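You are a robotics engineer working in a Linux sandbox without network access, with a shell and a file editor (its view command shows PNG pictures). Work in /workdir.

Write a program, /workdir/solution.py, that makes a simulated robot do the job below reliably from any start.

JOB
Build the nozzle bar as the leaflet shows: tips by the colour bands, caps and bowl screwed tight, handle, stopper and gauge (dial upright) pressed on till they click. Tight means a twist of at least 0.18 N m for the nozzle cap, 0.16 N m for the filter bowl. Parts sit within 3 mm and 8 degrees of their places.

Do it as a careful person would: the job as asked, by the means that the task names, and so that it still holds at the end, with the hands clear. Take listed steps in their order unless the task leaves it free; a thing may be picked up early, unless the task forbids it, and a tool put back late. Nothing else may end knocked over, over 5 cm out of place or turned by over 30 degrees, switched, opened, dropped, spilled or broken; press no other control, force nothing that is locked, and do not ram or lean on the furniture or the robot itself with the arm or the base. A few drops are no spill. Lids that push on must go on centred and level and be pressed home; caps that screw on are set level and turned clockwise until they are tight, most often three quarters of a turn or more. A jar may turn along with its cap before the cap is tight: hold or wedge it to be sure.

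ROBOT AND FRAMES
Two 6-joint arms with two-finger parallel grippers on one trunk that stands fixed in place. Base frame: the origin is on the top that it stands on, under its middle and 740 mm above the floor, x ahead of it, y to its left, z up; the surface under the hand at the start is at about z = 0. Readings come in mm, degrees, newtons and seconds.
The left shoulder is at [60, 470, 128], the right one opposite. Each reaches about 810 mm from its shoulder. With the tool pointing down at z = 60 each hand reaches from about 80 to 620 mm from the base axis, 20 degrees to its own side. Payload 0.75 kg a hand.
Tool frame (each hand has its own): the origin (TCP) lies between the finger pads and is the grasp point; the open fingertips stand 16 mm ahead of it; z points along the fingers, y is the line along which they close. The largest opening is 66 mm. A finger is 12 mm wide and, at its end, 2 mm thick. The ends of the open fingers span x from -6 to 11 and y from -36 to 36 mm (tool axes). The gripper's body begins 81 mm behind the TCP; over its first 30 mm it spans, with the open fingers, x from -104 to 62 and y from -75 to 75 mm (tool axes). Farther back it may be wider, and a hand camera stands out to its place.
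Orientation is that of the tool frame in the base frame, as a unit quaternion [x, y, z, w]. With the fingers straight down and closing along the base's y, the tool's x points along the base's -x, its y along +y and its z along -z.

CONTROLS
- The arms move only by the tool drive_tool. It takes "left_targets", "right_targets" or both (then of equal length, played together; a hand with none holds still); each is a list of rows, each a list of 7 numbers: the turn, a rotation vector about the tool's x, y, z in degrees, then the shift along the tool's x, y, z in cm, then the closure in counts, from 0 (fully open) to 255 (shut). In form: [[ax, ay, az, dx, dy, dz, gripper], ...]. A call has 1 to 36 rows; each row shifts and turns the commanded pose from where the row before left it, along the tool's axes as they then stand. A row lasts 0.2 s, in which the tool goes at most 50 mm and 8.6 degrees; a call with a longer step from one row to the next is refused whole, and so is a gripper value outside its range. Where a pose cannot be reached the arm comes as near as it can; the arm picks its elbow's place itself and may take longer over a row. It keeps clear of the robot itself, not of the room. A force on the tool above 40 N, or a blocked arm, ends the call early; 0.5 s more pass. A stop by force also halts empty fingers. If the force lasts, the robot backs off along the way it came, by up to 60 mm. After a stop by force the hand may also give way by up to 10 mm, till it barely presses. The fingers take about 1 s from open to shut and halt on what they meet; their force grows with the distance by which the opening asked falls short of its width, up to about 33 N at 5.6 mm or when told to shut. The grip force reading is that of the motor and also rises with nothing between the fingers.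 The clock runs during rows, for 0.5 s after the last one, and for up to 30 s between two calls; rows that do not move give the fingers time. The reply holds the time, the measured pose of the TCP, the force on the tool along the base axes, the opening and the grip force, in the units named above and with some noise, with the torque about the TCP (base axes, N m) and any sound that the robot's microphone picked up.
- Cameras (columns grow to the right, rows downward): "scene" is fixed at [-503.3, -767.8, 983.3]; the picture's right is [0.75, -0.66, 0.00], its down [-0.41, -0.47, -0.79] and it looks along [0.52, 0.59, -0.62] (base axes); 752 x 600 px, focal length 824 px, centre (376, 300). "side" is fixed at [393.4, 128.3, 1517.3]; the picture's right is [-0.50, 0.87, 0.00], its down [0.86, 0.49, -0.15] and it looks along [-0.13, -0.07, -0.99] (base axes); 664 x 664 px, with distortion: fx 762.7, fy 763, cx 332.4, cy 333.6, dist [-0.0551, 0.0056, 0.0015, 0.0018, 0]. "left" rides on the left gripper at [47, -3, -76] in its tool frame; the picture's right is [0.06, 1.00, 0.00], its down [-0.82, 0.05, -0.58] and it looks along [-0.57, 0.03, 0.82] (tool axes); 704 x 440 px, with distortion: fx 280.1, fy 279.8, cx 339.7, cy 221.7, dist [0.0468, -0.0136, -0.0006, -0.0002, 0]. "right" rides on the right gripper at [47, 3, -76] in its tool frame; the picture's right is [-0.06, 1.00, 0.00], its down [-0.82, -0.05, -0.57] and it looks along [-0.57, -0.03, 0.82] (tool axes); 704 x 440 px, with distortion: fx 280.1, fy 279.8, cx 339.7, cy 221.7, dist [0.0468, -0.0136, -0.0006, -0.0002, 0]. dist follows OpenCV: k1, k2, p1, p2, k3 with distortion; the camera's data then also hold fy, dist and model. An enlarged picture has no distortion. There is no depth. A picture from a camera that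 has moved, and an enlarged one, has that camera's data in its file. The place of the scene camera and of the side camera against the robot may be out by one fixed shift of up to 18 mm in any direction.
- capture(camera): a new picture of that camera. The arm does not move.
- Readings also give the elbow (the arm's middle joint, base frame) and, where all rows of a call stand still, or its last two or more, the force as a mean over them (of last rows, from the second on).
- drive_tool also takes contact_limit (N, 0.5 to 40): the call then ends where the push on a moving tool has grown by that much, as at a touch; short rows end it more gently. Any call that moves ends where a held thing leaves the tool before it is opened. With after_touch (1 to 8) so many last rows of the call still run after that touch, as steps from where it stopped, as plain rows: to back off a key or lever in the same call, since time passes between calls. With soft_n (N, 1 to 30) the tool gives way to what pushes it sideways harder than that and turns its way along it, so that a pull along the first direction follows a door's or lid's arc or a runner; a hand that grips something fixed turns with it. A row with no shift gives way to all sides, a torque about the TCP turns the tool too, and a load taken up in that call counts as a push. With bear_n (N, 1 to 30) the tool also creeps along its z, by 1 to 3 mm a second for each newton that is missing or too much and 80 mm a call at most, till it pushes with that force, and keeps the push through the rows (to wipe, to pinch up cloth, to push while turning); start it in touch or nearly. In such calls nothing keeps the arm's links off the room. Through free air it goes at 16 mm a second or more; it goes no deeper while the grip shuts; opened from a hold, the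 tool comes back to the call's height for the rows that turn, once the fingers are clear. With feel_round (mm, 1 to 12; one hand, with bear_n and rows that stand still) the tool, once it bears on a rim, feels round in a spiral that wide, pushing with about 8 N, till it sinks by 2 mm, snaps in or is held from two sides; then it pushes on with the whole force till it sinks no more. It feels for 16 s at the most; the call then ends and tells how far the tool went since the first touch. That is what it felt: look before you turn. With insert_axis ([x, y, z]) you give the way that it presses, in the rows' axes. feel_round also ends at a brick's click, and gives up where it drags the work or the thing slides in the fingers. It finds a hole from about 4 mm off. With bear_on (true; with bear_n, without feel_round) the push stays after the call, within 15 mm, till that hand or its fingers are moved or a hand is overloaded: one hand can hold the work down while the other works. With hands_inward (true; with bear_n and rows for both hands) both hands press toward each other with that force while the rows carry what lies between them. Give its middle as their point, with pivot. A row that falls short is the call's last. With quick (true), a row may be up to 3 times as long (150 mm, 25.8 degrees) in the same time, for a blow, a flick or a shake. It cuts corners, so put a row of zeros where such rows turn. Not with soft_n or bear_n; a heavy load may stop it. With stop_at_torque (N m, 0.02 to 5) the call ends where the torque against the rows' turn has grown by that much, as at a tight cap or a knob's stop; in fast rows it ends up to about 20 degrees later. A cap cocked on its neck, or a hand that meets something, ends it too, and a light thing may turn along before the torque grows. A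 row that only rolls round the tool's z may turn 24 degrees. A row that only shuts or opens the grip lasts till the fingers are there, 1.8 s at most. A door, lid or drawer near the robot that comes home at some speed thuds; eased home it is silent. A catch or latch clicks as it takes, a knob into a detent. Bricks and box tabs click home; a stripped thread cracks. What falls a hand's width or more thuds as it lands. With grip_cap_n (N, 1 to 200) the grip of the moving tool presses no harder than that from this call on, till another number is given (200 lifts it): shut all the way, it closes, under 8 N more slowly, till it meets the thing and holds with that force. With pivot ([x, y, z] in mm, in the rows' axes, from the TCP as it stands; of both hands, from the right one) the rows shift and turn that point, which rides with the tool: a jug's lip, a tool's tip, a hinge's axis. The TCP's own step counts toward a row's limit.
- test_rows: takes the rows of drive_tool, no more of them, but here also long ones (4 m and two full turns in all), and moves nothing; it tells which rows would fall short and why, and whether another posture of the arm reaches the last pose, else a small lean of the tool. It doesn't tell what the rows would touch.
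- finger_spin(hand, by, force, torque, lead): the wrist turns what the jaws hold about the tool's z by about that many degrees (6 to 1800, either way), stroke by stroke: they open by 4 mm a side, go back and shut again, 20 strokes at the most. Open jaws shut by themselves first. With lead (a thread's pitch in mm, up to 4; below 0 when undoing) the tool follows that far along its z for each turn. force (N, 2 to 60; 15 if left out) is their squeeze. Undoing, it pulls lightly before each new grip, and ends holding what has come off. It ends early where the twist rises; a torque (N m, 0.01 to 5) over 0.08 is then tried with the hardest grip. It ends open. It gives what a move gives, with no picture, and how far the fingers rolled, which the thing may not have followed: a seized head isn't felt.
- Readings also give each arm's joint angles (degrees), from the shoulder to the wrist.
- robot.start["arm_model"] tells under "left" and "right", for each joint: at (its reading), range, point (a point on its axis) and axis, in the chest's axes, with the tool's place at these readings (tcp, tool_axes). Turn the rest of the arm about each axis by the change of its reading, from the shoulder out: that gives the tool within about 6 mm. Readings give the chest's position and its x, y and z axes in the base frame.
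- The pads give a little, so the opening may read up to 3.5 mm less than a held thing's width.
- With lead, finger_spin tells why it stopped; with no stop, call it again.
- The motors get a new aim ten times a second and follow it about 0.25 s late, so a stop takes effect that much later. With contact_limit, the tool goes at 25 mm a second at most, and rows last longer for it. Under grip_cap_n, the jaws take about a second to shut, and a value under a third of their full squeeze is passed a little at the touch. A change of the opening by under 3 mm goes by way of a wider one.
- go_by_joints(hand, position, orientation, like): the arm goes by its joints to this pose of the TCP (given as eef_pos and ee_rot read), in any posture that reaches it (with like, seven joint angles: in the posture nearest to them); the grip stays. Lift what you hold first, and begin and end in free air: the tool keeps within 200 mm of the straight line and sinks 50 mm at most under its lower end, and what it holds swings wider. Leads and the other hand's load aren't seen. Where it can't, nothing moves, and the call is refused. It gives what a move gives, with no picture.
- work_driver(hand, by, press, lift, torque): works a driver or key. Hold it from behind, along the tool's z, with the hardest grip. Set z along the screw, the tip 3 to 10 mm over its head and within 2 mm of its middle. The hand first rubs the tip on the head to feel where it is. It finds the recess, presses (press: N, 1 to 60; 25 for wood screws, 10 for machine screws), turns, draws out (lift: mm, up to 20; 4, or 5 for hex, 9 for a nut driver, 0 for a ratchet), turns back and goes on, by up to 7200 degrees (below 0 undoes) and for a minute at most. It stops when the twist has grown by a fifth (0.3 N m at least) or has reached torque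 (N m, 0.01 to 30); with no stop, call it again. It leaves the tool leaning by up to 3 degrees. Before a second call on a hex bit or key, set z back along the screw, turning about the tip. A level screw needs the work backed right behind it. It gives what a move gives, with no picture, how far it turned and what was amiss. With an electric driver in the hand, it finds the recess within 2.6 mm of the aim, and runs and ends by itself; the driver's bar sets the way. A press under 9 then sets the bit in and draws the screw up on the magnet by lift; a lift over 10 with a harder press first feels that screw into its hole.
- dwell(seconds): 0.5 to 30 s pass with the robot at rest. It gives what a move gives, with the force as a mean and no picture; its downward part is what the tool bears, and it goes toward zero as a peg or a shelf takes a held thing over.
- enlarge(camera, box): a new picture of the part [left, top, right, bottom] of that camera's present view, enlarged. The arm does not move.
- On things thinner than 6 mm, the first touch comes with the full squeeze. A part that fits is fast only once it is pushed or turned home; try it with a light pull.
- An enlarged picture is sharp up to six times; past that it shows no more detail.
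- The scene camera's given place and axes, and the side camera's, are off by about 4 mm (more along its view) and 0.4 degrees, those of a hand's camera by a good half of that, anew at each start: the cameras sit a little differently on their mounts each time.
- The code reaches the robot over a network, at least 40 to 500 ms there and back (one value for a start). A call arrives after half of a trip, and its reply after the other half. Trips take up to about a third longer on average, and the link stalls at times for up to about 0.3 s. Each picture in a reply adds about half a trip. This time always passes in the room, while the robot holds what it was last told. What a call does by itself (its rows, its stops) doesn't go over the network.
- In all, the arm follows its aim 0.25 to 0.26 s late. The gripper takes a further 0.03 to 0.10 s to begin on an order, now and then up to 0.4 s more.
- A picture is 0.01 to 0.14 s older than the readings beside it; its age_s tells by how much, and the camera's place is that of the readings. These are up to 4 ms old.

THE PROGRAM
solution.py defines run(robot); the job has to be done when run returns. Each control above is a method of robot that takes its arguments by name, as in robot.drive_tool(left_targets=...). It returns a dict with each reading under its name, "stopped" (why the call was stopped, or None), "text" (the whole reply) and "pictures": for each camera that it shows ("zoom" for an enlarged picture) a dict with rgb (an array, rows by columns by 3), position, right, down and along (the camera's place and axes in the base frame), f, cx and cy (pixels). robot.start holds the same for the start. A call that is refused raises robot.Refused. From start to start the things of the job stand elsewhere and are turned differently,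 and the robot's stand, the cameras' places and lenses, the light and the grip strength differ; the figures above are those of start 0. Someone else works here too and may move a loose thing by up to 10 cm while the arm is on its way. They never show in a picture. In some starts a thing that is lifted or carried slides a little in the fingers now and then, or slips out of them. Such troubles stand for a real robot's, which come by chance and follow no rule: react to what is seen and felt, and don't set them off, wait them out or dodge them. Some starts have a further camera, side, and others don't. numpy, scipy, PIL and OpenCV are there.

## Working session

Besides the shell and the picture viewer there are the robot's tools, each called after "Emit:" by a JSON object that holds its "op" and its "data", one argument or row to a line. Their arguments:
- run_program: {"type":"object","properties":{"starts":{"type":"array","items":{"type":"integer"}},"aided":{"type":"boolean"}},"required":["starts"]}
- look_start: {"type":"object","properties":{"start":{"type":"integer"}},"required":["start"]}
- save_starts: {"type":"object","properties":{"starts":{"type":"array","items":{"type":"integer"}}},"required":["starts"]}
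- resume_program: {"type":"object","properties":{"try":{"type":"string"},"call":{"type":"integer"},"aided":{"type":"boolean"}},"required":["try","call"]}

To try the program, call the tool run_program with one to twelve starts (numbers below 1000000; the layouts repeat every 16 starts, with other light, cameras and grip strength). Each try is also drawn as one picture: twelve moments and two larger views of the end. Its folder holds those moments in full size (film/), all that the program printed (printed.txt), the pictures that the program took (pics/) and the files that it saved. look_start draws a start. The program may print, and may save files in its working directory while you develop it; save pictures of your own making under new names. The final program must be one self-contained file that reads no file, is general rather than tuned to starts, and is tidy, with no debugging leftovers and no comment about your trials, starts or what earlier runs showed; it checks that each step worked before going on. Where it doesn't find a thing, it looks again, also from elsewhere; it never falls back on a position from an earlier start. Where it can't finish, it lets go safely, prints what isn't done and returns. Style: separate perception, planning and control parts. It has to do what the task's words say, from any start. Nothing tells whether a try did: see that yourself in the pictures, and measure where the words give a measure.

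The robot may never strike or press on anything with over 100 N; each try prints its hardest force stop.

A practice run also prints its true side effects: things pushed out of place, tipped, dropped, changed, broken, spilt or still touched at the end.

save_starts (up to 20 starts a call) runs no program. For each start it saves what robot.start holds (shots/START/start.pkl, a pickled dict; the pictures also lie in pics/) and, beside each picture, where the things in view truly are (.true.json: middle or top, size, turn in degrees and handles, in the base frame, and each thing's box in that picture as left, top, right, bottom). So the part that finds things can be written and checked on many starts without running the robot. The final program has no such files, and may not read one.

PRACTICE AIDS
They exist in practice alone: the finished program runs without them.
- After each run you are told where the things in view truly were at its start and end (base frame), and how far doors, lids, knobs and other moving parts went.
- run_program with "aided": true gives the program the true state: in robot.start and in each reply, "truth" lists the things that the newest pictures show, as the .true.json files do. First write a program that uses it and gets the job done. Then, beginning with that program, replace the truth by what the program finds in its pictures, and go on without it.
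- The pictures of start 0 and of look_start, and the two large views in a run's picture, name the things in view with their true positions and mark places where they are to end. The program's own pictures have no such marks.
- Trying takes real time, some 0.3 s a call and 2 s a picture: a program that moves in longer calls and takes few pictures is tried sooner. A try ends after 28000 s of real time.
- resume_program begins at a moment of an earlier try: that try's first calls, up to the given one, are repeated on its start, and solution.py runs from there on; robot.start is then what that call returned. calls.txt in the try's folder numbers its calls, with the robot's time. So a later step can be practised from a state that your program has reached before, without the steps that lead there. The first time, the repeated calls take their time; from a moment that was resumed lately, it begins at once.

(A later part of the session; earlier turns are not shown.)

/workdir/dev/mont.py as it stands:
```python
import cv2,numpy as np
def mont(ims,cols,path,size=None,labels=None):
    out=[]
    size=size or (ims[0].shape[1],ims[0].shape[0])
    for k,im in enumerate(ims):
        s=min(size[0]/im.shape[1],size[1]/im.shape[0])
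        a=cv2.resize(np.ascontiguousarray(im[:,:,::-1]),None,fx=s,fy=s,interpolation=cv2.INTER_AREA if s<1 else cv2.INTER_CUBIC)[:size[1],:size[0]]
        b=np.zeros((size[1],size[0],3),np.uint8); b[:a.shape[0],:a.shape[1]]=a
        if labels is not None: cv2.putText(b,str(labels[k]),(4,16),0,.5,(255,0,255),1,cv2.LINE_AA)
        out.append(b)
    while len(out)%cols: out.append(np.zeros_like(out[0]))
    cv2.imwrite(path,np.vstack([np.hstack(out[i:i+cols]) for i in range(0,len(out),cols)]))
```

Emit:
{"op": "run_program", "data": {
  "starts": [66,67,68,71,72,74,76,79]
}}

```text
start 66: the program ran to its end; ended at 1354 s after 908 calls; force stops 0; side effects: none; picture: runs/030_start66/film.png
truly, at the start (base frame, mm): strainer middle [127.0, 296.0, 16.0], turned -30.0 degrees; strainer middle [513.0, 374.0, 16.0], turned 2.0 degrees; strainer middle [214.0, 88.0, 16.0], turned 142.0 degrees; strainer middle [357.0, -131.0, 16.0], turned -150.0 degrees; blue nozzle tip middle [357.0, 135.0, 13.0], turned 48.0 degrees; blue nozzle tip middle [208.0, -208.0, 13.0], turned -91.0 degrees; yellow nozzle tip middle [251.0, 44.0, 13.0], turned -132.0 degrees; yellow nozzle tip middle [217.0, -142.0, 13.0], turned -96.0 degrees; filter screen middle [350.0, -1.0, 29.0], turned -43.0 degrees; nozzle cap middle [189.0, 255.0, 12.0], turned -101.0 degrees; nozzle cap middle [328.0, 399.0, 12.0], turned 133.0 degrees; nozzle cap middle [217.0, -258.0, 12.0], turned 2.0 degrees; nozzle cap middle [140.0, -325.0, 12.0], turned -43.0 degrees; filter bowl middle [374.0, 294.0, 30.0], turned 72.0 degrees; valve handle middle [504.0, -331.0, 8.0], turned -148.0 degrees; pressure gauge middle [295.0, -45.0, 26.0], turned -90.0 degrees
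truly, at the end (base frame, mm): strainer middle [420.0, -20.0, 70.0], turned -17.0 degrees; strainer middle [420.0, 50.0, 70.0], turned -7.0 degrees; strainer middle [419.0, -90.0, 70.0], turned 60.0 degrees; strainer middle [420.0, -160.0, 70.0], turned -159.0 degrees; blue nozzle tip middle [420.0, 50.0, 92.0], turned 92.0 degrees; blue nozzle tip middle [419.0, -160.0, 92.0], turned -114.0 degrees; yellow nozzle tip middle [420.0, -20.0, 92.0], turned -99.0 degrees; yellow nozzle tip middle [419.0, -91.0, 92.0], turned -144.0 degrees; filter screen middle [421.0, 189.0, 85.0], turned 7.0 degrees; nozzle cap middle [420.0, -20.0, 80.0], turned -157.0 degrees; nozzle cap middle [420.0, 50.0, 80.0], turned 67.0 degrees; nozzle cap middle [420.0, -90.0, 80.0], turned 73.0 degrees; nozzle cap middle [420.0, -160.0, 80.0], turned -107.0 degrees; filter bowl middle [420.0, 190.0, 88.0], turned 64.0 degrees; valve handle middle [420.0, 115.0, 72.0], turned -90.0 degrees; pressure gauge middle [420.0, -230.0, 74.0], turned -90.0 degrees
06:35:50 real 1392 cpu 114 {'drive_tool': '690 1047s sim 1354', 'enlarge': '154 146s sim 0', 'capture': '62 69s sim 0', 'test_rows': '2 1s sim 0'} pressure gauge: the pressure gauge isn't where it was | The nozzle bar is built.

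start 67: the program ran to its end; ended at 2182 s after 992 calls; force stops 0; side effects: none; picture: runs/030_start67/film.png
truly, at the start (base frame, mm): strainer middle [307.0, 353.0, 16.0], turned 177.0 degrees; strainer middle [382.0, 153.0, 16.0], turned 116.0 degrees; strainer middle [583.0, -207.0, 16.0], turned -3.0 degrees; strainer middle [464.0, -53.0, 16.0], turned 4.0 degrees; blue nozzle tip middle [235.0, 193.0, 13.0], turned -173.0 degrees; blue nozzle tip middle [239.0, -68.0, 13.0], turned 138.0 degrees; yellow nozzle tip middle [333.0, 161.0, 13.0], turned 21.0 degrees; yellow nozzle tip middle [365.0, -27.0, 13.0], turned -55.0 degrees; filter screen middle [492.0, 213.0, 29.0], turned 2.0 degrees; nozzle cap middle [114.0, 349.0, 12.0], turned -75.0 degrees; nozzle cap middle [346.0, 494.0, 12.0], turned 66.0 degrees; nozzle cap middle [306.0, -271.0, 12.0], turned -6.0 degrees; nozzle cap middle [301.0, -331.0, 12.0], turned 6.0 degrees; filter bowl middle [540.0, 459.0, 30.0], turned -105.0 degrees; valve handle middle [537.0, -298.0, 8.0], turned -68.0 degrees; pressure gauge middle [380.0, 27.0, 20.0], turned -1.0 degrees
truly, at the end (base frame, mm): strainer middle [419.0, 150.0, 70.0], turned 118.0 degrees; strainer middle [419.0, 79.0, 70.0], turned 130.0 degrees; strainer middle [419.0, 10.0, 70.0], turned 15.0 degrees; blue nozzle tip middle [420.0, 151.0, 92.0], turned -109.0 degrees; blue nozzle tip middle [420.0, -61.0, 92.0], turned 74.0 degrees; yellow nozzle tip middle [333.0, 13.0, 9.0], turned -130.0 degrees; yellow nozzle tip middle [420.0, 9.0, 92.0], turned -83.0 degrees; filter screen middle [421.0, 290.0, 85.0], turned 36.0 degrees; nozzle cap middle [420.0, 80.0, 79.0], turned 83.0 degrees; nozzle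 cap middle [420.0, 150.0, 80.0], turned 49.0 degrees; nozzle cap middle [420.0, 10.0, 80.0], turned -41.0 degrees; nozzle cap middle [420.0, -60.0, 80.0], turned -47.0 degrees; filter bowl middle [420.0, 290.0, 88.0], turned -130.0 degrees; valve handle middle [420.0, 215.0, 72.0], turned -91.0 degrees; pressure gauge middle [420.0, -130.0, 74.0], turned -90.0 degrees; drain stopper middle [420.0, -195.0, 68.0], turned 108.0 degrees
06:35:52 real 2012 cpu 230 {'drive_tool': '762 1468s sim 2182', 'enlarge': '166 202s sim 0', 'capture': '63 85s sim 0', 'test_rows': '1 1s sim 0'} strainer 3: the strainer isn't where it was | strainer 3: no clear way for the arm | strainer 3: the strainer can't be gripped where it lay | nozzle cap 2: the nozzle cap doesn't go in | The nozzle bar is built.

start 68: the program ran to its end; ended at 1338 s after 825 calls; force stops 0; side effects: none; picture: runs/030_start68/film.png
truly, at the start (base frame, mm): strainer middle [474.0, 166.0, 16.0], turned -166.0 degrees; strainer middle [614.0, 296.0, 16.0], turned 82.0 degrees; strainer middle [261.0, -349.0, 16.0], turned 150.0 degrees; strainer middle [478.0, -76.0, 16.0], turned -13.0 degrees; blue nozzle tip middle [359.0, 208.0, 13.0], turned 39.0 degrees; blue nozzle tip middle [260.0, -119.0, 13.0], turned -90.0 degrees; yellow nozzle tip middle [295.0, 155.0, 25.0], turned -90.0 degrees; yellow nozzle tip middle [342.0, -56.0, 13.0], turned -120.0 degrees; filter screen middle [493.0, -1.0, 29.0], turned 146.0 degrees; nozzle cap middle [122.0, 343.0, 12.0], turned 128.0 degrees; nozzle cap middle [273.0, 413.0, 12.0], turned -21.0 degrees; nozzle cap middle [271.0, -246.0, 12.0], turned -83.0 degrees; nozzle cap middle [369.0, -334.0, 12.0], turned -173.0 degrees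; filter bowl middle [498.0, 403.0, 30.0], turned -94.0 degrees; valve handle middle [456.0, -292.0, 8.0], turned 96.0 degrees; pressure gauge middle [181.0, 46.0, 20.0], turned -27.0 degrees
truly, at the end (base frame, mm): strainer middle [420.0, 79.0, 70.0], turned -180.0 degrees; strainer middle [420.0, 149.0, 70.0], turned 89.0 degrees; strainer middle [419.0, -60.0, 70.0], turned 137.0 degrees; strainer middle [420.0, 10.0, 70.0], turned -35.0 degrees; blue nozzle tip middle [420.0, 150.0, 92.0], turned 65.0 degrees; blue nozzle tip middle [420.0, -60.0, 92.0], turned -87.0 degrees; yellow nozzle tip middle [420.0, 79.0, 92.0], turned -85.0 degrees; yellow nozzle tip middle [420.0, 10.0, 92.0], turned -142.0 degrees; filter screen middle [421.0, 289.0, 85.0], turned 165.0 degrees; nozzle cap middle [420.0, 80.0, 80.0], turned 116.0 degrees; nozzle cap middle [420.0, 150.0, 80.0], turned -30.0 degrees; nozzle cap middle [420.0, 10.0, 80.0], turned -35.0 degrees; nozzle cap middle [420.0, -60.0, 80.0], turned 95.0 degrees; filter bowl middle [420.0, 290.0, 88.0], turned -99.0 degrees; valve handle middle [420.0, 215.0, 72.0], turned -91.0 degrees; pressure gauge middle [420.0, -130.0, 74.0], turned -90.0 degrees
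06:35:59 real 1349 cpu 103 {'drive_tool': '633 1025s sim 1338', 'enlarge': '144 146s sim 0', 'capture': '46 56s sim 0', 'test_rows': '2 1s sim 0'} The nozzle bar is built.

start 71: the program ran to its end; ended at 1478 s after 877 calls; force stops 0; side effects: none; picture: runs/030_start71/film.png
truly, at the start (base frame, mm): strainer middle [162.0, 319.0, 16.0], turned 11.0 degrees; strainer middle [307.0, 129.0, 16.0], turned -140.0 degrees; strainer middle [325.0, 65.0, 16.0], turned 140.0 degrees; strainer middle [434.0, 220.0, 16.0], turned -175.0 degrees; blue nozzle tip middle [165.0, 253.0, 13.0], turned 67.0 degrees; blue nozzle tip middle [245.0, -35.0, 25.0], turned -90.0 degrees; yellow nozzle tip middle [152.0, 208.0, 13.0], turned -180.0 degrees; yellow nozzle tip middle [165.0, -6.0, 13.0], turned -65.0 degrees; filter screen middle [205.0, 448.0, 29.0], turned 65.0 degrees; nozzle cap middle [290.0, 434.0, 12.0], turned -172.0 degrees; nozzle cap middle [386.0, 531.0, 12.0], turned 127.0 degrees; nozzle cap middle [176.0, -202.0, 12.0], turned -46.0 degrees; nozzle cap middle [318.0, -348.0, 12.0], turned 133.0 degrees; filter bowl middle [318.0, 361.0, 30.0], turned 30.0 degrees; valve handle middle [454.0, -287.0, 8.0], turned 167.0 degrees; pressure gauge middle [132.0, 125.0, 20.0], turned 88.0 degrees
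truly, at the end (base frame, mm): strainer middle [369.0, 130.0, 70.0], turned 65.0 degrees; strainer middle [370.0, 60.0, 70.0], turned -141.0 degrees; strainer middle [370.0, -10.0, 70.0], turned 148.0 degrees; strainer middle [370.0, 200.0, 70.0], turned -137.0 degrees; blue nozzle tip middle [369.0, 200.0, 92.0], turned 86.0 degrees; blue nozzle tip middle [369.0, -10.0, 92.0], turned -148.0 degrees; yellow nozzle tip middle [370.0, 130.0, 92.0], turned -159.0 degrees; yellow nozzle tip middle [370.0, 60.0, 92.0], turned -47.0 degrees; filter screen middle [371.0, 340.0, 85.0], turned 67.0 degrees; nozzle cap middle [370.0, 130.0, 80.0], turned 43.0 degrees; nozzle cap middle [370.0, 200.0, 80.0], turned 89.0 degrees; nozzle cap middle [370.0, 60.0, 80.0], turned -68.0 degrees; nozzle cap middle [370.0, -10.0, 80.0], turned 80.0 degrees; filter bowl middle [370.0, 340.0, 88.0], turned 32.0 degrees; valve handle middle [370.0, 265.0, 72.0], turned -91.0 degrees; pressure gauge middle [370.0, -80.0, 74.0], turned -90.0 degrees
06:36:40 real 1431 cpu 120 {'drive_tool': '656 1056s sim 1478', 'enlarge': '157 160s sim 0', 'capture': '61 74s sim 0', 'test_rows': '3 1s sim 0'} yellow tip 2: the yellow tip isn't where it was | The nozzle bar is built.

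start 72: the program ran to its end; ended at 1647 s after 844 calls; force stops 0; side effects: none; picture: runs/030_start72/film.png
truly, at the start (base frame, mm): strainer middle [120.0, 57.0, 16.0], turned -167.0 degrees; strainer middle [409.0, -101.0, 16.0], turned -76.0 degrees; strainer middle [214.0, 5.0, 16.0], turned -14.0 degrees; strainer middle [206.0, -388.0, 16.0], turned 107.0 degrees; blue nozzle tip middle [172.0, 201.0, 13.0], turned -22.0 degrees; blue nozzle tip middle [169.0, -145.0, 13.0], turned 101.0 degrees; yellow nozzle tip middle [293.0, 158.0, 13.0], turned -11.0 degrees; yellow nozzle tip middle [311.0, -91.0, 13.0], turned -59.0 degrees; filter screen middle [448.0, 292.0, 29.0], turned -90.0 degrees; nozzle cap middle [336.0, 295.0, 12.0], turned 9.0 degrees; nozzle cap middle [231.0, 395.0, 12.0], turned -179.0 degrees; nozzle cap middle [478.0, -343.0, 12.0], turned 6.0 degrees; nozzle cap middle [326.0, -282.0, 12.0], turned 117.0 degrees; filter bowl middle [615.0, 320.0, 30.0], turned -54.0 degrees; valve handle middle [389.0, -403.0, 8.0], turned -105.0 degrees; pressure gauge middle [443.0, 59.0, 20.0], turned 45.0 degrees
truly, at the end (base frame, mm): strainer middle [369.0, 100.0, 70.0], turned -87.0 degrees; strainer middle [370.0, -40.0, 70.0], turned -61.0 degrees; strainer middle [369.0, 30.0, 70.0], turned 32.0 degrees; strainer middle [370.0, -109.0, 70.0], turned 79.0 degrees; blue nozzle tip middle [354.0, 121.0, 11.0], turned 144.0 degrees; blue nozzle tip middle [369.0, -110.0, 92.0], turned 64.0 degrees; yellow nozzle tip middle [369.0, 30.0, 92.0], turned 2.0 degrees; yellow nozzle tip middle [370.0, -40.0, 92.0], turned -106.0 degrees; filter screen middle [370.0, 240.0, 85.0], turned -86.0 degrees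; nozzle cap middle [370.0, 100.0, 80.0], turned 11.0 degrees; nozzle cap middle [370.0, 30.0, 80.0], turned 90.0 degrees; nozzle cap middle [370.0, -40.0, 80.0], turned -16.0 degrees; nozzle cap middle [370.0, -110.0, 80.0], turned 69.0 degrees; filter bowl middle [370.0, 240.0, 88.0], turned -78.0 degrees; valve handle middle [370.0, 165.0, 72.0], turned -90.0 degrees; pressure gauge middle [370.0, -180.0, 74.0], turned -90.0 degrees
06:36:41 real 1542 cpu 118 {'drive_tool': '635 1149s sim 1647', 'enlarge': '151 177s sim 0', 'capture': '54 73s sim 0', 'test_rows': '4 3s sim 0'} blue tip 4: the fingers haven't got the blue tip as they should | pressure gauge: the pressure gauge hasn't clicked | The nozzle bar is built.

start 74: the program ran to its end; ended at 1441 s after 872 calls; force stops 0; side effects: none; picture: runs/030_start74/film.png
truly, at the start (base frame, mm): strainer middle [379.0, 235.0, 16.0], turned 56.0 degrees; strainer middle [349.0, 297.0, 16.0], turned 100.0 degrees; strainer middle [194.0, -27.0, 16.0], turned 84.0 degrees; strainer middle [205.0, 107.0, 16.0], turned -120.0 degrees; blue nozzle tip middle [238.0, 241.0, 13.0], turned -111.0 degrees; blue nozzle tip middle [363.0, -60.0, 13.0], turned -56.0 degrees; yellow nozzle tip middle [361.0, 194.0, 13.0], turned 81.0 degrees; yellow nozzle tip middle [327.0, -9.0, 13.0], turned 109.0 degrees; filter screen middle [445.0, 400.0, 29.0], turned -146.0 degrees; nozzle cap middle [273.0, 399.0, 12.0], turned 6.0 degrees; nozzle cap middle [387.0, 465.0, 12.0], turned 57.0 degrees; nozzle cap middle [210.0, -219.0, 12.0], turned -21.0 degrees; nozzle cap middle [340.0, -321.0, 12.0], turned 165.0 degrees; filter bowl middle [453.0, 548.0, 30.0], turned -122.0 degrees; valve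 handle middle [382.0, -393.0, 8.0], turned -150.0 degrees; pressure gauge middle [460.0, 100.0, 20.0], turned 35.0 degrees
truly, at the end (base frame, mm): strainer middle [420.0, 130.0, 70.0], turned 68.0 degrees; strainer middle [420.0, 200.0, 70.0], turned 89.0 degrees; strainer middle [420.0, -10.0, 70.0], turned 72.0 degrees; strainer middle [420.0, 59.0, 70.0], turned -109.0 degrees; blue nozzle tip middle [420.0, 199.0, 92.0], turned -86.0 degrees; blue nozzle tip middle [420.0, -10.0, 92.0], turned -61.0 degrees; yellow nozzle tip middle [420.0, 130.0, 92.0], turned 78.0 degrees; yellow nozzle tip middle [420.0, 59.0, 92.0], turned 103.0 degrees; filter screen middle [421.0, 340.0, 85.0], turned -155.0 degrees; nozzle cap middle [420.0, 130.0, 80.0], turned -52.0 degrees; nozzle cap middle [420.0, 200.0, 80.0], turned 21.0 degrees; nozzle cap middle [420.0, 60.0, 80.0], turned -41.0 degrees; nozzle cap middle [420.0, -10.0, 80.0], turned 158.0 degrees; filter bowl middle [420.0, 340.0, 88.0], turned -153.0 degrees; valve handle middle [420.0, 265.0, 72.0], turned -90.0 degrees; pressure gauge middle [420.0, -80.0, 74.0], turned -90.0 degrees
06:36:31 real 1412 cpu 134 {'drive_tool': '665 1034s sim 1441', 'enlarge': '149 155s sim 0', 'capture': '58 67s sim 0'} pressure gauge: the pressure gauge can't be gripped where it lay | The nozzle bar is built.

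start 76: the program ran to its end; ended at 2937 s after 1313 calls; force stops 10, the hardest at 48 N; side effects: none; picture: runs/030_start76/film.png
truly, at the start (base frame, mm): strainer middle [364.0, 60.0, 16.0], turned 21.0 degrees; strainer middle [374.0, -38.0, 16.0], turned -48.0 degrees; strainer middle [451.0, 170.0, 16.0], turned -117.0 degrees; strainer middle [353.0, 133.0, 16.0], turned 176.0 degrees; blue nozzle tip middle [249.0, 204.0, 13.0], turned 138.0 degrees; blue nozzle tip middle [202.0, -137.0, 13.0], turned -86.0 degrees; yellow nozzle tip middle [295.0, 155.0, 25.0], turned -90.0 degrees; yellow nozzle tip middle [212.0, -55.0, 13.0], turned 89.0 degrees; filter screen middle [359.0, 282.0, 29.0], turned 125.0 degrees; nozzle cap middle [177.0, 217.0, 12.0], turned -169.0 degrees; nozzle cap middle [254.0, 364.0, 12.0], turned -95.0 degrees; nozzle cap middle [246.0, -265.0, 12.0], turned 62.0 degrees; nozzle cap middle [82.0, -214.0, 12.0], turned 35.0 degrees; filter bowl middle [469.0, 318.0, 30.0], turned 65.0 degrees; valve handle middle [460.0, -295.0, 8.0], turned 21.0 degrees; pressure gauge middle [215.0, 34.0, 20.0], turned -28.0 degrees
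truly, at the end (base frame, mm): strainer middle [420.0, 9.0, 70.0], turned 20.0 degrees; strainer middle [420.0, -61.0, 70.0], turned -57.0 degrees; strainer middle [419.0, 150.0, 70.0], turned -100.0 degrees; strainer middle [420.0, 80.0, 70.0], turned -178.0 degrees; blue nozzle tip middle [419.0, 150.0, 92.0], turned 175.0 degrees; blue nozzle tip middle [420.0, -61.0, 92.0], turned -134.0 degrees; yellow nozzle tip middle [419.0, 80.0, 92.0], turned -82.0 degrees; yellow nozzle tip middle [420.0, 10.0, 92.0], turned 91.0 degrees; filter screen middle [419.0, 289.0, 85.0], turned 161.0 degrees; nozzle cap middle [420.0, 80.0, 80.0], turned 117.0 degrees; nozzle cap middle [420.0, 150.0, 80.0], turned -82.0 degrees; nozzle cap middle [420.0, -60.0, 80.0], turned -12.0 degrees; nozzle cap middle [420.0, 10.0, 80.0], turned -133.0 degrees; filter bowl middle [420.0, 290.0, 88.0], turned 60.0 degrees; valve handle middle [420.0, 215.0, 72.0], turned 90.0 degrees; pressure gauge middle [420.0, -130.0, 74.0], turned -90.0 degrees
06:35:56 real 2430 cpu 298 {'drive_tool': '955 1724s sim 2937', 'enlarge': '165 189s sim 0', 'capture': '193 202s sim 0'} he force on the tool passed its limit at 40 N (the readings are from after the stop); the commanded pose is now the measured one | stopper: the fingers haven't got the stopper as they should | stopper: the fingers haven't got the stopper as they should | stopper: the fingers haven't got the stopper as they should | stopper: the fingers haven't got the stopper as they should | stopper: the fingers haven't got the stopper as they should | stopper: the stopper can't be gripped where it lay | stopper: the stopper isn't where it was | stopper: the stopper isn't where it was | stopper: the stopper can't be gripped where it lay | stopper: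 the stopper isn't where it was | stopper: the stopper isn't where it was | stopper: the stopper isn't where it was | stopper: the stopper isn't where it was | stopper: the stopper isn't where it was | stopper: the stopper isn't where it was | Not done: stopper

start 79: the program ran to its end; ended at 1467 s after 753 calls; force stops 0; side effects: none; picture: runs/030_start79/film.png
truly, at the start (base frame, mm): strainer middle [327.0, 101.0, 16.0], turned -167.0 degrees; strainer middle [424.0, 158.0, 16.0], turned -12.0 degrees; strainer middle [455.0, -141.0, 16.0], turned 83.0 degrees; strainer middle [518.0, -272.0, 16.0], turned 58.0 degrees; blue nozzle tip middle [299.0, 142.0, 13.0], turned 94.0 degrees; blue nozzle tip middle [318.0, -151.0, 13.0], turned 129.0 degrees; yellow nozzle tip middle [165.0, 115.0, 13.0], turned 64.0 degrees; yellow nozzle tip middle [295.0, -82.0, 13.0], turned 93.0 degrees; filter screen middle [266.0, 505.0, 29.0], turned -156.0 degrees; nozzle cap middle [148.0, 245.0, 12.0], turned 62.0 degrees; nozzle cap middle [75.0, 231.0, 12.0], turned 135.0 degrees; nozzle cap middle [129.0, -206.0, 12.0], turned -113.0 degrees; nozzle cap middle [24.0, -288.0, 12.0], turned 39.0 degrees; filter bowl middle [416.0, 357.0, 30.0], turned 49.0 degrees; valve handle middle [354.0, -421.0, 8.0], turned -73.0 degrees; pressure gauge middle [114.0, -7.0, 20.0], turned 73.0 degrees
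truly, at the end (base frame, mm): strainer middle [369.0, 29.0, 70.0], turned -153.0 degrees; strainer middle [370.0, 100.0, 70.0], turned 15.0 degrees; strainer middle [370.0, -40.0, 70.0], turned 51.0 degrees; strainer middle [370.0, -110.0, 70.0], turned 83.0 degrees; blue nozzle tip middle [370.0, 101.0, 92.0], turned 156.0 degrees; blue nozzle tip middle [370.0, -110.0, 92.0], turned 126.0 degrees; yellow nozzle tip middle [369.0, 30.0, 92.0], turned 97.0 degrees; yellow nozzle tip middle [370.0, -39.0, 92.0], turned 56.0 degrees; filter screen middle [370.0, 240.0, 85.0], turned -172.0 degrees; nozzle cap middle [370.0, 100.0, 80.0], turned 112.0 degrees; nozzle cap middle [370.0, 30.0, 80.0], turned 49.0 degrees; nozzle cap middle [370.0, -40.0, 80.0], turned 167.0 degrees; nozzle cap middle [370.0, -110.0, 80.0], turned -73.0 degrees; filter bowl middle [370.0, 240.0, 88.0], turned 30.0 degrees; valve handle middle [370.0, 165.0, 72.0], turned -90.0 degrees; pressure gauge middle [370.0, -180.0, 74.0], turned -90.0 degrees
06:36:39 real 1345 cpu 102 {'drive_tool': '567 1005s sim 1467', 'enlarge': '135 157s sim 0', 'capture': '49 62s sim 0', 'test_rows': '2 2s sim 0'} The nozzle bar is built.
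```

```bash
cd /workdir/dev; cat tr.py lg.py sheet.py; python3 tr.py '030_start72' 'blue tip 1' 1 1; python3 tr.py '030_start72' 'nozzle cap 1' 1 2
```

```text
import sys,glob,re
# tr.py run 'step name' first last : the log of some tries of a step, abridged
run=glob.glob(f'/workdir/runs/{sys.argv[1]}*')[0]; L=open(run+'/log.txt').read().splitlines()
i=[k for k,l in enumerate(L) if 'ADVANCE' in l]+[len(L)]
mine=[n for n,k in enumerate(i[:-1]) if sys.argv[2] in L[k]]
for n in mine[int(sys.argv[3])-1:int(sys.argv[4])]:
  for l in L[i[n]:i[n+1]]:
    l=re.sub(r' +',' ',l.strip()).replace('[ ','[').replace(' ]',']').replace('nozzle ','').replace('filter ','').replace('pressure ','').replace('valve ','')
    if re.search(r'\] (approach|=> approach|pick|close_in|release$|inspect|insert|=> look_at|calibrate|=> insert True)',l) or 'new [] lost []' in l or 'calibrated_picture' in l or re.search(r'fit \d+_see_load',l) and '-a' not in sys.argv or re.search(r'move \w+ \[290',l): continue
    print(re.sub(r'^\[(\d+) \d+\]',r'\1',l)[:170])
import sys,glob,re
# lg.py run from to [-a]
run=glob.glob(f'/workdir/runs/{sys.argv[1]}*')[0]; a,b=int(sys.argv[2]),int(sys.argv[3]); n=0; last=''
for l in open(run+'/log.txt'):
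    m=re.match(r'\[(\d+) ',l)
    if m: n=int(m.group(1))
    if not a<=n<=b: continue
    l=re.sub(r' +',' ',l.strip()).replace('[ ','[').replace(' ]',']').replace('nozzle ','').replace('filter ','').replace('pressure ','').replace('valve ','')
    if '-a' not in sys.argv and (re.search(r'\] (approach|=> approach|pick|close_in|release$|inspect|insert|=> look_at|calibrate|=> insert True)',l) or 'new [] lost []' in l or 'calibrated_picture' in l or ('see_load' in l and 'see_load' in last) or re.search(r'move \w+ \[290',l)): last=''; continue
    last=l; print(l[:190])
import sys,glob,cv2,os
sys.path.insert(0,'/workdir/dev')
from mont import mont
# sheet.py run cols pattern-or-numbers...
run=glob.glob(f'/workdir/runs/{sys.argv[1]}*')[0]; cols=int(sys.argv[2]); fs=[]
for p in sys.argv[3:]:
    fs+=sorted(glob.glob(f'{run}/o*_{int(p):03d}_*.jpg' if p.isdigit() else f'{run}/o*{p}*.jpg'))
w=min(704,2000//cols)
mont([cv2.imread(f)[:,:,::-1] for f in fs],cols,'/workdir/pics/s.png',(w,int(w*440/704)))
print(len(fs))
154 ==== ADVANCE blue tip 1 try 1
154 choose_grasp G(left lean0 w13 o28 c0.0)
155 move left [162.7 204.8 79.3] t180.0 y112.6 None
159 examine 177 blue tip@[162.2 204.9 -1.5] t0.2 y-0.2 moved [0.1 -0.3 -0.5]
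159 choose_grasp G(left lean0 w13 o28 c0.0)
162 fit 178_pinpoint score 0.41 n 220 chg [-0.2 0.1 0.4 0.3 0.1 -0.1]
163 settle miss [-0.7 0.2 0.2] F [0.5 -0.2 1.1]
167 settle miss [-0.8 0.7 -0.3] F [0.2 -1.7 -1.9]
167 reach_down True miss [-0.8 0.7 -0.3] F [0.2 -1.7 -1.9]
168 grip F [1.2 -2.3 0.4] z 29.1 open 10.9
168 => close_in blue tip@[162. 205. -1.1] t0.2 y-0.3
170 see_load hold [2.6 -0.2 30.3] t179.7 y112.5
170 choose_placing P(True [360. 105. 80.] t0.0 y62.4 c0.3)
170 move left [362.5 104.9 134.3] t179.7 y174.9 blue tip@[2.6 -0.2 30.3] t179.7 y112.5
172 see_load hold [2.8 -0.1 30.2] t179.4 y112.6
172 fit 183_sight_socket score 0.47 n 781 chg [0.2 -0.2 1. -0.3 -0.2 0.]
176 settle miss [-0.3 0.4 1.4] F [2.1 -3. -0.6]
177 see_load hold [2.9 -0.1 30.2] t179.2 y112.6
177 fit 186_sight_socket score 0.46 n 828 chg [0.4 -0.3 0.8 -0.3 -0.2 -0.]
177 settle miss [-0.1 0.2 1.3] F [2.1 -3. -0.6]
180 see_load hold [2.9 -0.1 30.2] t179.2 y112.6
180 fit 189_sight_socket score 0.46 n 800 chg [0.4 -0.4 1.1 -0.3 -0.4 -0.1]
182 => release blue tip@[359.2 106.3 79.1] t0.6 y62.4
183 fit 190_inspect score 0.47 n 787 chg [0.4 -0.3 0.8 -0.3 -0.1 0.]
183 fit 191_inspect score 0.31 n 203 chg [0.7 0.9 -2.1 0.4 0.3 -0.]
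183 fit 192_inspect score 0.31 n 201 chg [0.1 -0.4 -0.7 0.4 -0.1 -0.]
276 ==== ADVANCE cap 1 try 1
276 choose_grasp G(left lean0 w32 o47 c0.7)
277 move left [327.7 300.2 71.6] t179.6 y147.6 None
281 examine 289 cap@[326.8 299.4 -0.1] t0.4 y0.0 moved [0.2 -0.1 0.2]
281 choose_grasp G(left lean4 w32 o47 c0.6)
283 fit 290_pinpoint score 0.28 n 333 chg [0.5 -0. 0. 0.2 -0. 0.2]
284 settle miss [0.1 0.1 -4.1] F [0.4 0.4 2.]
285 settle miss [0.3 -0.3 -0.5] F [-0.4 0.7 1.1]
285 reach_down True miss [0.3 -0.3 -0.5] F [-0.4 0.7 1.1]
286 grip F [1.3 -0.4 5.2] z 21.9 open 30.7
286 => close_in cap@[327.3 299.4 -0.1] t0.3 y0.2
288 see_load hold [1.6 -0.1 21.9] t175.8 y162.3
288 choose_placing P(True [360. 105. 74.] t0.0 y12.5 c0.4)
288 move left [360. 105. 144.9] t175.8 y174.9 cap@[1.6 -0.1 21.9] t175.8 y162.3
290 see_load hold [1.7 -0.1 21.8] t175.9 y162.3
290 fit 296_sight_socket score 0.46 n 768 chg [0.5 -0. 0.8 -0.3 -0.2 0.]
296 settle miss [-0.5 1.9 2.] F [-0.6 0.9 -0.1]
297 see_load hold [1.6 -0.1 22.] t175.8 y162.2
297 fit 299_sight_socket score 0.46 n 753 chg [0.6 -0.2 0.9 -0.2 -0.4 -0.]
303 settle miss [0. 0.8 1.3] F [0.9 -1.6 -0.2]
306 SAID drive_tool: the left tool went since the first touch: [-6.8, 2.7, -3.1]
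306 feel_in F [3.7 -3. 4.4] z 107.2 open 30.7
308 see_load hold [-1.4 -0.2 20.6] t166.5 y161.3
308 fit 306_sight_socket score 0.41 n 559 chg [0.3 -0.1 0.7 -0.2 -0.2 -0.1]
309 => insert False
309 choose_placing P(True [360. 105. 74.] t0.0 y13.2 c0.7)
309 move left [363.4 104.9 143.3] t166.5 y174.9 cap@[-1.4 -0.2 20.6] t166.5 y161.3
311 see_load hold [-1.2 -0.2 19.9] t166.6 y160.8
311 fit 309_sight_socket score 0.34 n 516 chg [0.1 -0.5 0.8 -0.3 -0. -0.1]
312 settle miss [-0.4 0.4 1.8] F [4. -3.9 0.9]
313 see_load hold [-1.2 -0.1 19.9] t166.6 y160.6
313 fit 312_sight_socket score 0.35 n 525 chg [-0.2 -0.6 1. -0.3 0. -0.1]
313 settle miss [-0.4 0.3 1.9] F [4. -3.9 0.9]
316 SAID drive_tool: the left tool went since the first touch: [-3.5, -0.7, -3.6]
316 feel_in F [7.6 -3.7 4.9] z 100.8 open 30.0
318 see_load hold [1.6 -0.1 19.8] t173.1 y159.8
318 fit 319_sight_socket score 0.36 n 517 chg [0. -0.3 1. -0.4 0. -0.1]
319 SAID drive_tool: heard: thud
319 => insert False
319 choose_placing P(True [360. 105. 74.] t0.0 y15.0 c0.4)
319 move left [359.2 105. 142.8] t173.1 y174.8 cap@[1.6 -0.1 19.8] t173.1 y159.8
321 see_load hold [1.5 -0.1 19.8] t173.3 y160.0
321 fit 326_sight_socket score 0.46 n 735 chg [-0.3 0.1 0.3 -0.1 -0.1 -0.1]
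327 settle miss [0.4 -1.1 2.] F [2. -3.2 -0.5]
328 see_load hold [1.4 -0.1 19.8] t173.5 y159.9
328 fit 333_sight_socket score 0.45 n 763 chg [0.7 -0.3 0.8 -0.2 -0.4 -0.]
329 settle miss [0.4 -0. 1.8] F [0.9 -2.1 0.]
332 see_load hold [1.1 -0.2 19.7] t173.1 y159.9
332 fit 336_sight_socket score 0.47 n 416 chg [0.5 -0.1 1.8 -0.3 -0.3 -0.]
334 => release cap@[361.1 105.3 74.7] t0.7 y15.4
335 fit 337_inspect score 0.43 n 684 chg [0.6 -0.1 0.5 -0.1 -0.4 -0.]
335 fit 338_inspect score 0.44 n 297 chg [0.3 -0. -0.6 0.1 -0.5 -0.]
335 fit 339_inspect score 0.44 n 291 chg [-0.6 0. -1.3 0.5 -0.1 -0.]
335 ==== ADVANCE cap 1 try 2
335 screw cap 1
335 move left [360.9 105. 140.8] t180.0 y174.9 None
340 fit 341_pinpoint score 0.37 n 327 chg [0.1 -0.1 0.3 -0. -0.4 -0.]
340 settle miss [-0.5 0.3 -4.1] F [0.7 0. 1.2]
341 settle miss [-0.4 -0.3 0.7] F [0.4 0.8 1.3]
341 reach_down True miss [-0.4 -0.3 0.7] F [0.4 0.8 1.3]
342 grip F [0.1 -0.2 8.2] z 89.8 open 30.0
342 => close_in cap@[360.5 105. 73.4] t0.0 y15.4
343 settle miss [0.9 -0.4 3.2] F [0.7 -1.5 1.8]
344 turn 150 wound 150 twist 0.09 F [1.2 -1.1 0.2] [360.1 105. 85.8] open 31.0
346 settle miss [0.6 0.5 -1.6] F [1.1 -2.6 -0.8]
347 turn 150 wound 299 twist 0.06 F [0.4 -0.1 0.] [359.8 105.3 90.4] open 31.0
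348 settle miss [0.1 0.8 -3.1] F [0. -1.2 0.2]
349 turn 150 wound 448 twist 0.04 F [-0.6 0. -2.] [359.7 104.9 91.1] open 30.7
351 settle miss [-0.1 0.7 -0.1] F [-0.9 1.2 0.2]
352 turn 150 wound 598 twist 0.07 F [-4.1 4. 1.7] [359.9 106.3 86.] open 30.4
353 settle miss [-0.6 0.7 1.6] F [-0.9 0.8 -1.1]
354 turn 150 wound 747 twist 0.08 F [-2.4 4.5 -0.6] [359.9 106. 83.9] open 30.4
355 settle miss [0.2 1.3 1.6] F [-0.6 0.7 0.1]
356 turn 150 wound 896 twist 0.05 F [-3.8 2.6 -0.3] [360.1 105.6 82.9] open 30.4
357 settle miss [0.4 0.4 1.4] F [-1.2 1.5 -0.3]
358 turn 150 wound 1045 twist 0.08 F [-2.3 0.8 0.8] [359.9 105.5 82.4] open 30.4
359 settle miss [-0.5 1. 1.3] F [0. 0. 1.]
360 SAID drive_tool: stopped in row 4 (left hand): the torque grew by the amount asked; the commanded pose is now the measured one
360 turn 150 wound 1080 twist -0.03 F [1.1 -0.9 0.] [359.9 105.2 82.4] open 30.4 stopped in row 4 (left hand): the torque
361 settle miss [1.6 -0.9 1.3] F [-1.3 1.8 0.2]
369 tighten True drag 0.08 [0.06, 0.05, 0.08, 0.05, 0.18, 0.3, 0.4, 0.46] wound 1099 twist 0.46 F [-0.1 -1.4 1.5] [359.4 104.4 82.4] open 30.4
372 fit 342_inspect score 0.38 n 404 chg [0.7 0.5 -0.2 0.1 -0.1 0.]
372 fit 343_inspect score 0.43 n 300 chg [0.1 0.3 -6.9 0.6 -0.5 -0.1]
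372 fit 344_inspect score 0.43 n 298 chg [0.3 0.8 -1. 1.1 -0.9 0.]
```

```bash
cd /workdir/dev; python3 tr.py '030_start67' 'nozzle cap 2' 1 2; python3 sheet.py 030_start72 3 289 293 296 299 306 309 312 319 326; cp ../pics/s.png ../pics/s1.png
```

```text
460 ==== ADVANCE cap 2 try 1
460 choose_grasp G(left lean9 w32 o47 c1.7)
460 move left [109. 349.3 71.1] t171.0 y116.4 None
463 examine 321 cap@[106.2 356. 0.2] t0.2 y0.0 moved [0.1 -0.3 0.]
463 choose_grasp G(left lean9 w32 o47 c1.1)
464 SAID test_rows: every row is in reach
466 fit 322_pinpoint score 0.28 n 325 chg [0. 0.5 -0.3 0. 0.1 -0.]
467 settle miss [-0.5 -0.9 1.2] F [0.5 -0.6 0.4]
468 settle miss [-0.1 -0.1 -0.4] F [-1.1 0. 1.6]
468 reach_down True miss [-0.1 -0.1 -0.4] F [-1.1 0. 1.6]
469 grip F [0.8 -0.7 7.5] z 21.9 open 30.3
469 => close_in cap@[106.2 356.5 -0.1] t0.2 y-0.0
471 see_load hold [-2.2 0.1 21.9] t170.6 y115.7
471 choose_placing P(True [419.1 95. 74.] t0.0 y-116.6 c1.0)
471 move left [417.7 95. 145.] t170.6 y-0.6 cap@[-2.2 0.1 21.9] t170.6 y115.7
473 see_load hold [-2.4 0.1 22.1] t170.7 y115.5
473 fit 328_sight_socket score 0.41 n 563 chg [-0.7 0.5 0. 0.2 0.1 0.]
474 settle miss [-0.5 0.2 -1.5] F [-3.1 3. -1.2]
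475 see_load hold [-2.4 0.1 22.2] t170.6 y115.2
475 fit 331_sight_socket score 0.40 n 496 chg [-0.8 0.7 0.7 0.1 0.1 0.1]
476 settle miss [-0.1 0.5 -0.3] F [-3. 3. -0.5]
479 SAID drive_tool: the left tool went since the first touch: [0.6, 2.3, -4.4]
479 feel_in F [0.8 -4.7 6.8] z 105.1 open 30.3
481 see_load hold [-0.5 0.2 21.3] t168.3 y115.9
481 fit 334_sight_socket score 0.42 n 427 chg [-0.5 0.1 0.3 0. 0.2 0.1]
482 => insert False
482 choose_placing P(True [419.1 95. 74.] t0.0 y-116.9 c0.5)
482 move left [415.2 95.2 143.9] t168.3 y-0.6 cap@[-0.5 0.2 21.3] t168.3 y115.9
484 see_load hold [-1. -0.1 20.8] t166.0 y116.7
484 fit 337_sight_socket score 0.36 n 391 chg [-1.2 -0. 0.4 -0.1 0.4 0.5]
490 settle miss [-0.5 0.3 -0.5] F [3.1 -4.4 0.]
491 see_load hold [-1.2 0. 20.5] t164.4 y115.8
491 fit 340_sight_socket score 0.42 n 364 chg [-1.6 0.1 0.3 -0.2 1. 0.1]
495 settle miss [0.5 0. -2.1] F [0.4 -1.7 -1.1]
498 SAID drive_tool: the left tool went since the first touch: [0.9, 6.4, -3.0]
498 feel_in F [4.6 -4.5 3.7] z 107.7 open 30.0
500 see_load hold [-2. -0.1 20.6] t162.4 y115.8
500 fit 343_sight_socket score 0.32 n 315 chg [-0.6 0.2 -0.2 0.1 0.1 0.1]
501 => insert False
501 choose_placing P(True [419.1 95. 74.] t0.0 y-117.3 c0.8)
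501 move left [414.8 95. 143.2] t162.4 y-0.5 cap@[-2. -0.1 20.6] t162.4 y115.8
503 see_load hold [-2. -0.1 20.4] t161.9 y115.7
503 fit 346_sight_socket score 0.33 n 297 chg [-0.9 -0.5 -0.3 -0. 0. 0.1]
504 fit 347_sight_socket score 0.42 n 513 chg [-1.1 -0.2 -1.3 0.2 0.1 0.1]
504 fit 348_sight_socket score 0.32 n 297 chg [0.2 -0.1 0.2 0. -0.1 -0.]
509 settle miss [-0.5 -0.3 -1.9] F [-0.1 -0.4 -0.5]
510 see_load hold [-2.3 -0.1 20.5] t161.4 y115.7
510 fit 351_sight_socket score 0.36 n 251 chg [-0.2 0.6 0.1 0.1 -0.1 0.]
511 fit 352_sight_socket score 0.40 n 472 chg [-0.3 0.8 -0.4 0.2 0. 0.1]
511 fit 353_sight_socket score 0.36 n 248 chg [0.1 -0.1 0.1 0. -0.1 -0.]
514 settle miss [-0.3 0.4 -1.8] F [2.4 -3.5 0.5]
517 SAID drive_tool: the left tool went since the first touch: [-1.8, 0.7, -2.5]
517 feel_in F [-0.6 4.8 5.1] z 107.3 open 30.0
519 see_load hold [-2.5 -0.1 20.4] t160.8 y115.5
519 fit 356_sight_socket score 0.35 n 235 chg [0.1 0.6 0.4 0.1 -0.2 0.1]
520 fit 357_sight_socket score 0.43 n 352 chg [-0.7 1.6 0.1 0.4 0.1 0.3]
520 fit 358_sight_socket score 0.30 n 232 chg [0.5 -0.5 -0.1 0.2 -0.2 -0.]
521 => insert False
521 choose_placing P(True [419.1 95. 74.] t0.0 y-117.3 c0.9)
521 move left [414.8 95. 143.1] t160.8 y-0.5 cap@[-2.5 -0.1 20.4] t160.8 y115.5
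523 see_load hold [-2.7 -0.1 20.3] t160.4 y115.6
523 fit 361_sight_socket score 0.40 n 301 chg [-0. 0.3 0. 0.1 -0.2 0.]
529 settle miss [-0.4 0.4 -2.1] F [2.2 -2.8 -0.5]
530 see_load hold [-2.9 -0.1 20.4] t160.0 y115.6
530 fit 364_sight_socket score 0.37 n 219 chg [-0.3 0.2 0.2 0. -0.1 0.]
531 fit 365_sight_socket score 0.41 n 440 chg [-0.4 0.2 -0.3 0.2 -0. 0.1]
531 fit 366_sight_socket score 0.37 n 221 chg [0.1 0. 0.1 -0. -0.1 0.]
531 settle miss [-0.4 0. -2.] F [2.2 -2.8 -0.5]
533 SAID drive_tool: the left tool went since the first touch: [-2.9, -1.5, -15.1]
533 SAID drive_tool: stopped in row 3 (left hand): it sank and bears again, or is held from two sides; the commanded pose is now the measured one
533 feel_in F [0.1 0.3 1.6] z 109.7 open 30.0 stopped in row 3 (left hand): it sank and bears again, or is held from two sides; the commanded pose is now the measured one
536 SAID drive_tool: the left tool went since the first touch: [-2.1, 1.4, -3.6]
536 feel_in F [2.4 2.1 4.2] z 105.7 open 30.0
538 see_load hold [-3.2 -0.2 20.5] t159.5 y115.4
538 fit 369_sight_socket score 0.39 n 226 chg [-0.5 0.5 0.1 0.1 -0.1 0.2]
539 fit 370_sight_socket score 0.47 n 349 chg [-1. 0.8 -0.1 0.3 0.1 0.1]
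539 fit 371_sight_socket score 0.40 n 223 chg [0.3 -0.1 0. 0. -0.2 0.]
540 => insert False
cap 2: the cap doesn't go in
540 recover cap 2
540 choose_placing P(False [150. 80. 0.] t0.0 y-162.2 c8.1)
540 set_down [150. 80. 0.] t0.0 y-162.2
540 move left [147. 83. 86.4] t159.5 y-45.3 cap@[-3.2 -0.2 20.5] t159.5 y115.4
541 SAID drive_tool: heard: thud
543 see_load hold [-3.1 -0. 20.2] t159.1 y115.5
544 settle miss [1.4 1.2 -0.1] F [0.3 -1.7 1.]
547 => release cap@[149.6 77.8 1.2] t0.4 y-162.0
547 => set_down True
549 look_at (104.79, 357.95, 19.50) 150
549 move left [122.3 358. 169.5] t180.0 y-0.0 None
552 ==== ADVANCE cap 2 try 2
552 choose_grasp G(left lean128 w32 o47 c13.5) (30.0s)
552 move left [147.7 82.9 87.4] t180.0 y-30.0 None
556 examine 379 cap@[148. 79.6 -0.3] t0.3 y-0.0 moved [0. 0.2 0.1]
556 choose_grasp G(left lean0 w32 o47 c0.0)
558 fit 380_pinpoint score 0.35 n 336 chg [-0.1 -0.6 0.4 -0. -0.1 -0.]
558 settle miss [1.3 0.3 -3.8] F [-0.3 0.2 1.6]
559 settle miss [0.2 0.8 0.1] F [-0.6 -1. 1.2]
559 reach_down True miss [0.2 0.8 0.1] F [-0.6 -1. 1.2]
560 grip F [0.2 -0.3 4.3] z 21.2 open 30.9
560 => close_in cap@[147.9 79. 0.1] t0.2 y-0.0
562 see_load hold [0.6 0.1 21.1] t179.9 y-30.6
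562 choose_placing P(True [419.1 95. 74.] t0.0 y30.0 c0.1)
562 move left [418.5 95.1 144.1] t179.9 y-0.6 cap@[0.6 0.1 21.1] t179.9 y-30.6
564 see_load hold [0.5 0.1 21.2] t179.9 y-30.6
564 fit 386_sight_socket score 0.49 n 670 chg [-1.1 0.3 0.3 0.2 0.3 0.]
567 settle miss [0. 0.1 0.6] F [1.2 -0.4 -1.2]
568 see_load hold [0.4 0. 21.3] t179.9 y-30.6
568 fit 389_sight_socket score 0.47 n 680 chg [-0.8 0.5 0.1 0.2 0.3 -0.]
568 settle miss [0.4 0.2 0.6] F [1.2 -0.4 -1.2]
571 see_load hold [0.3 0.1 21.5] t179.8 y-30.6
571 fit 392_sight_socket score 0.31 n 521 chg [-1.2 0.2 0.3 0. 0.6 0.1]
573 => release cap@[418.3 94.9 73.2] t0.4 y29.8
574 fit 393_inspect score 0.47 n 585 chg [-1. 0.5 0.1 0.1 0.3 0.]
574 fit 394_inspect score 0.50 n 294 chg [-0.3 -0.1 -1.2 0.1 0.2 -0.]
574 fit 395_inspect score 0.50 n 294 chg [0.1 0.2 -0.3 0.3 -0. 0.]
9
```

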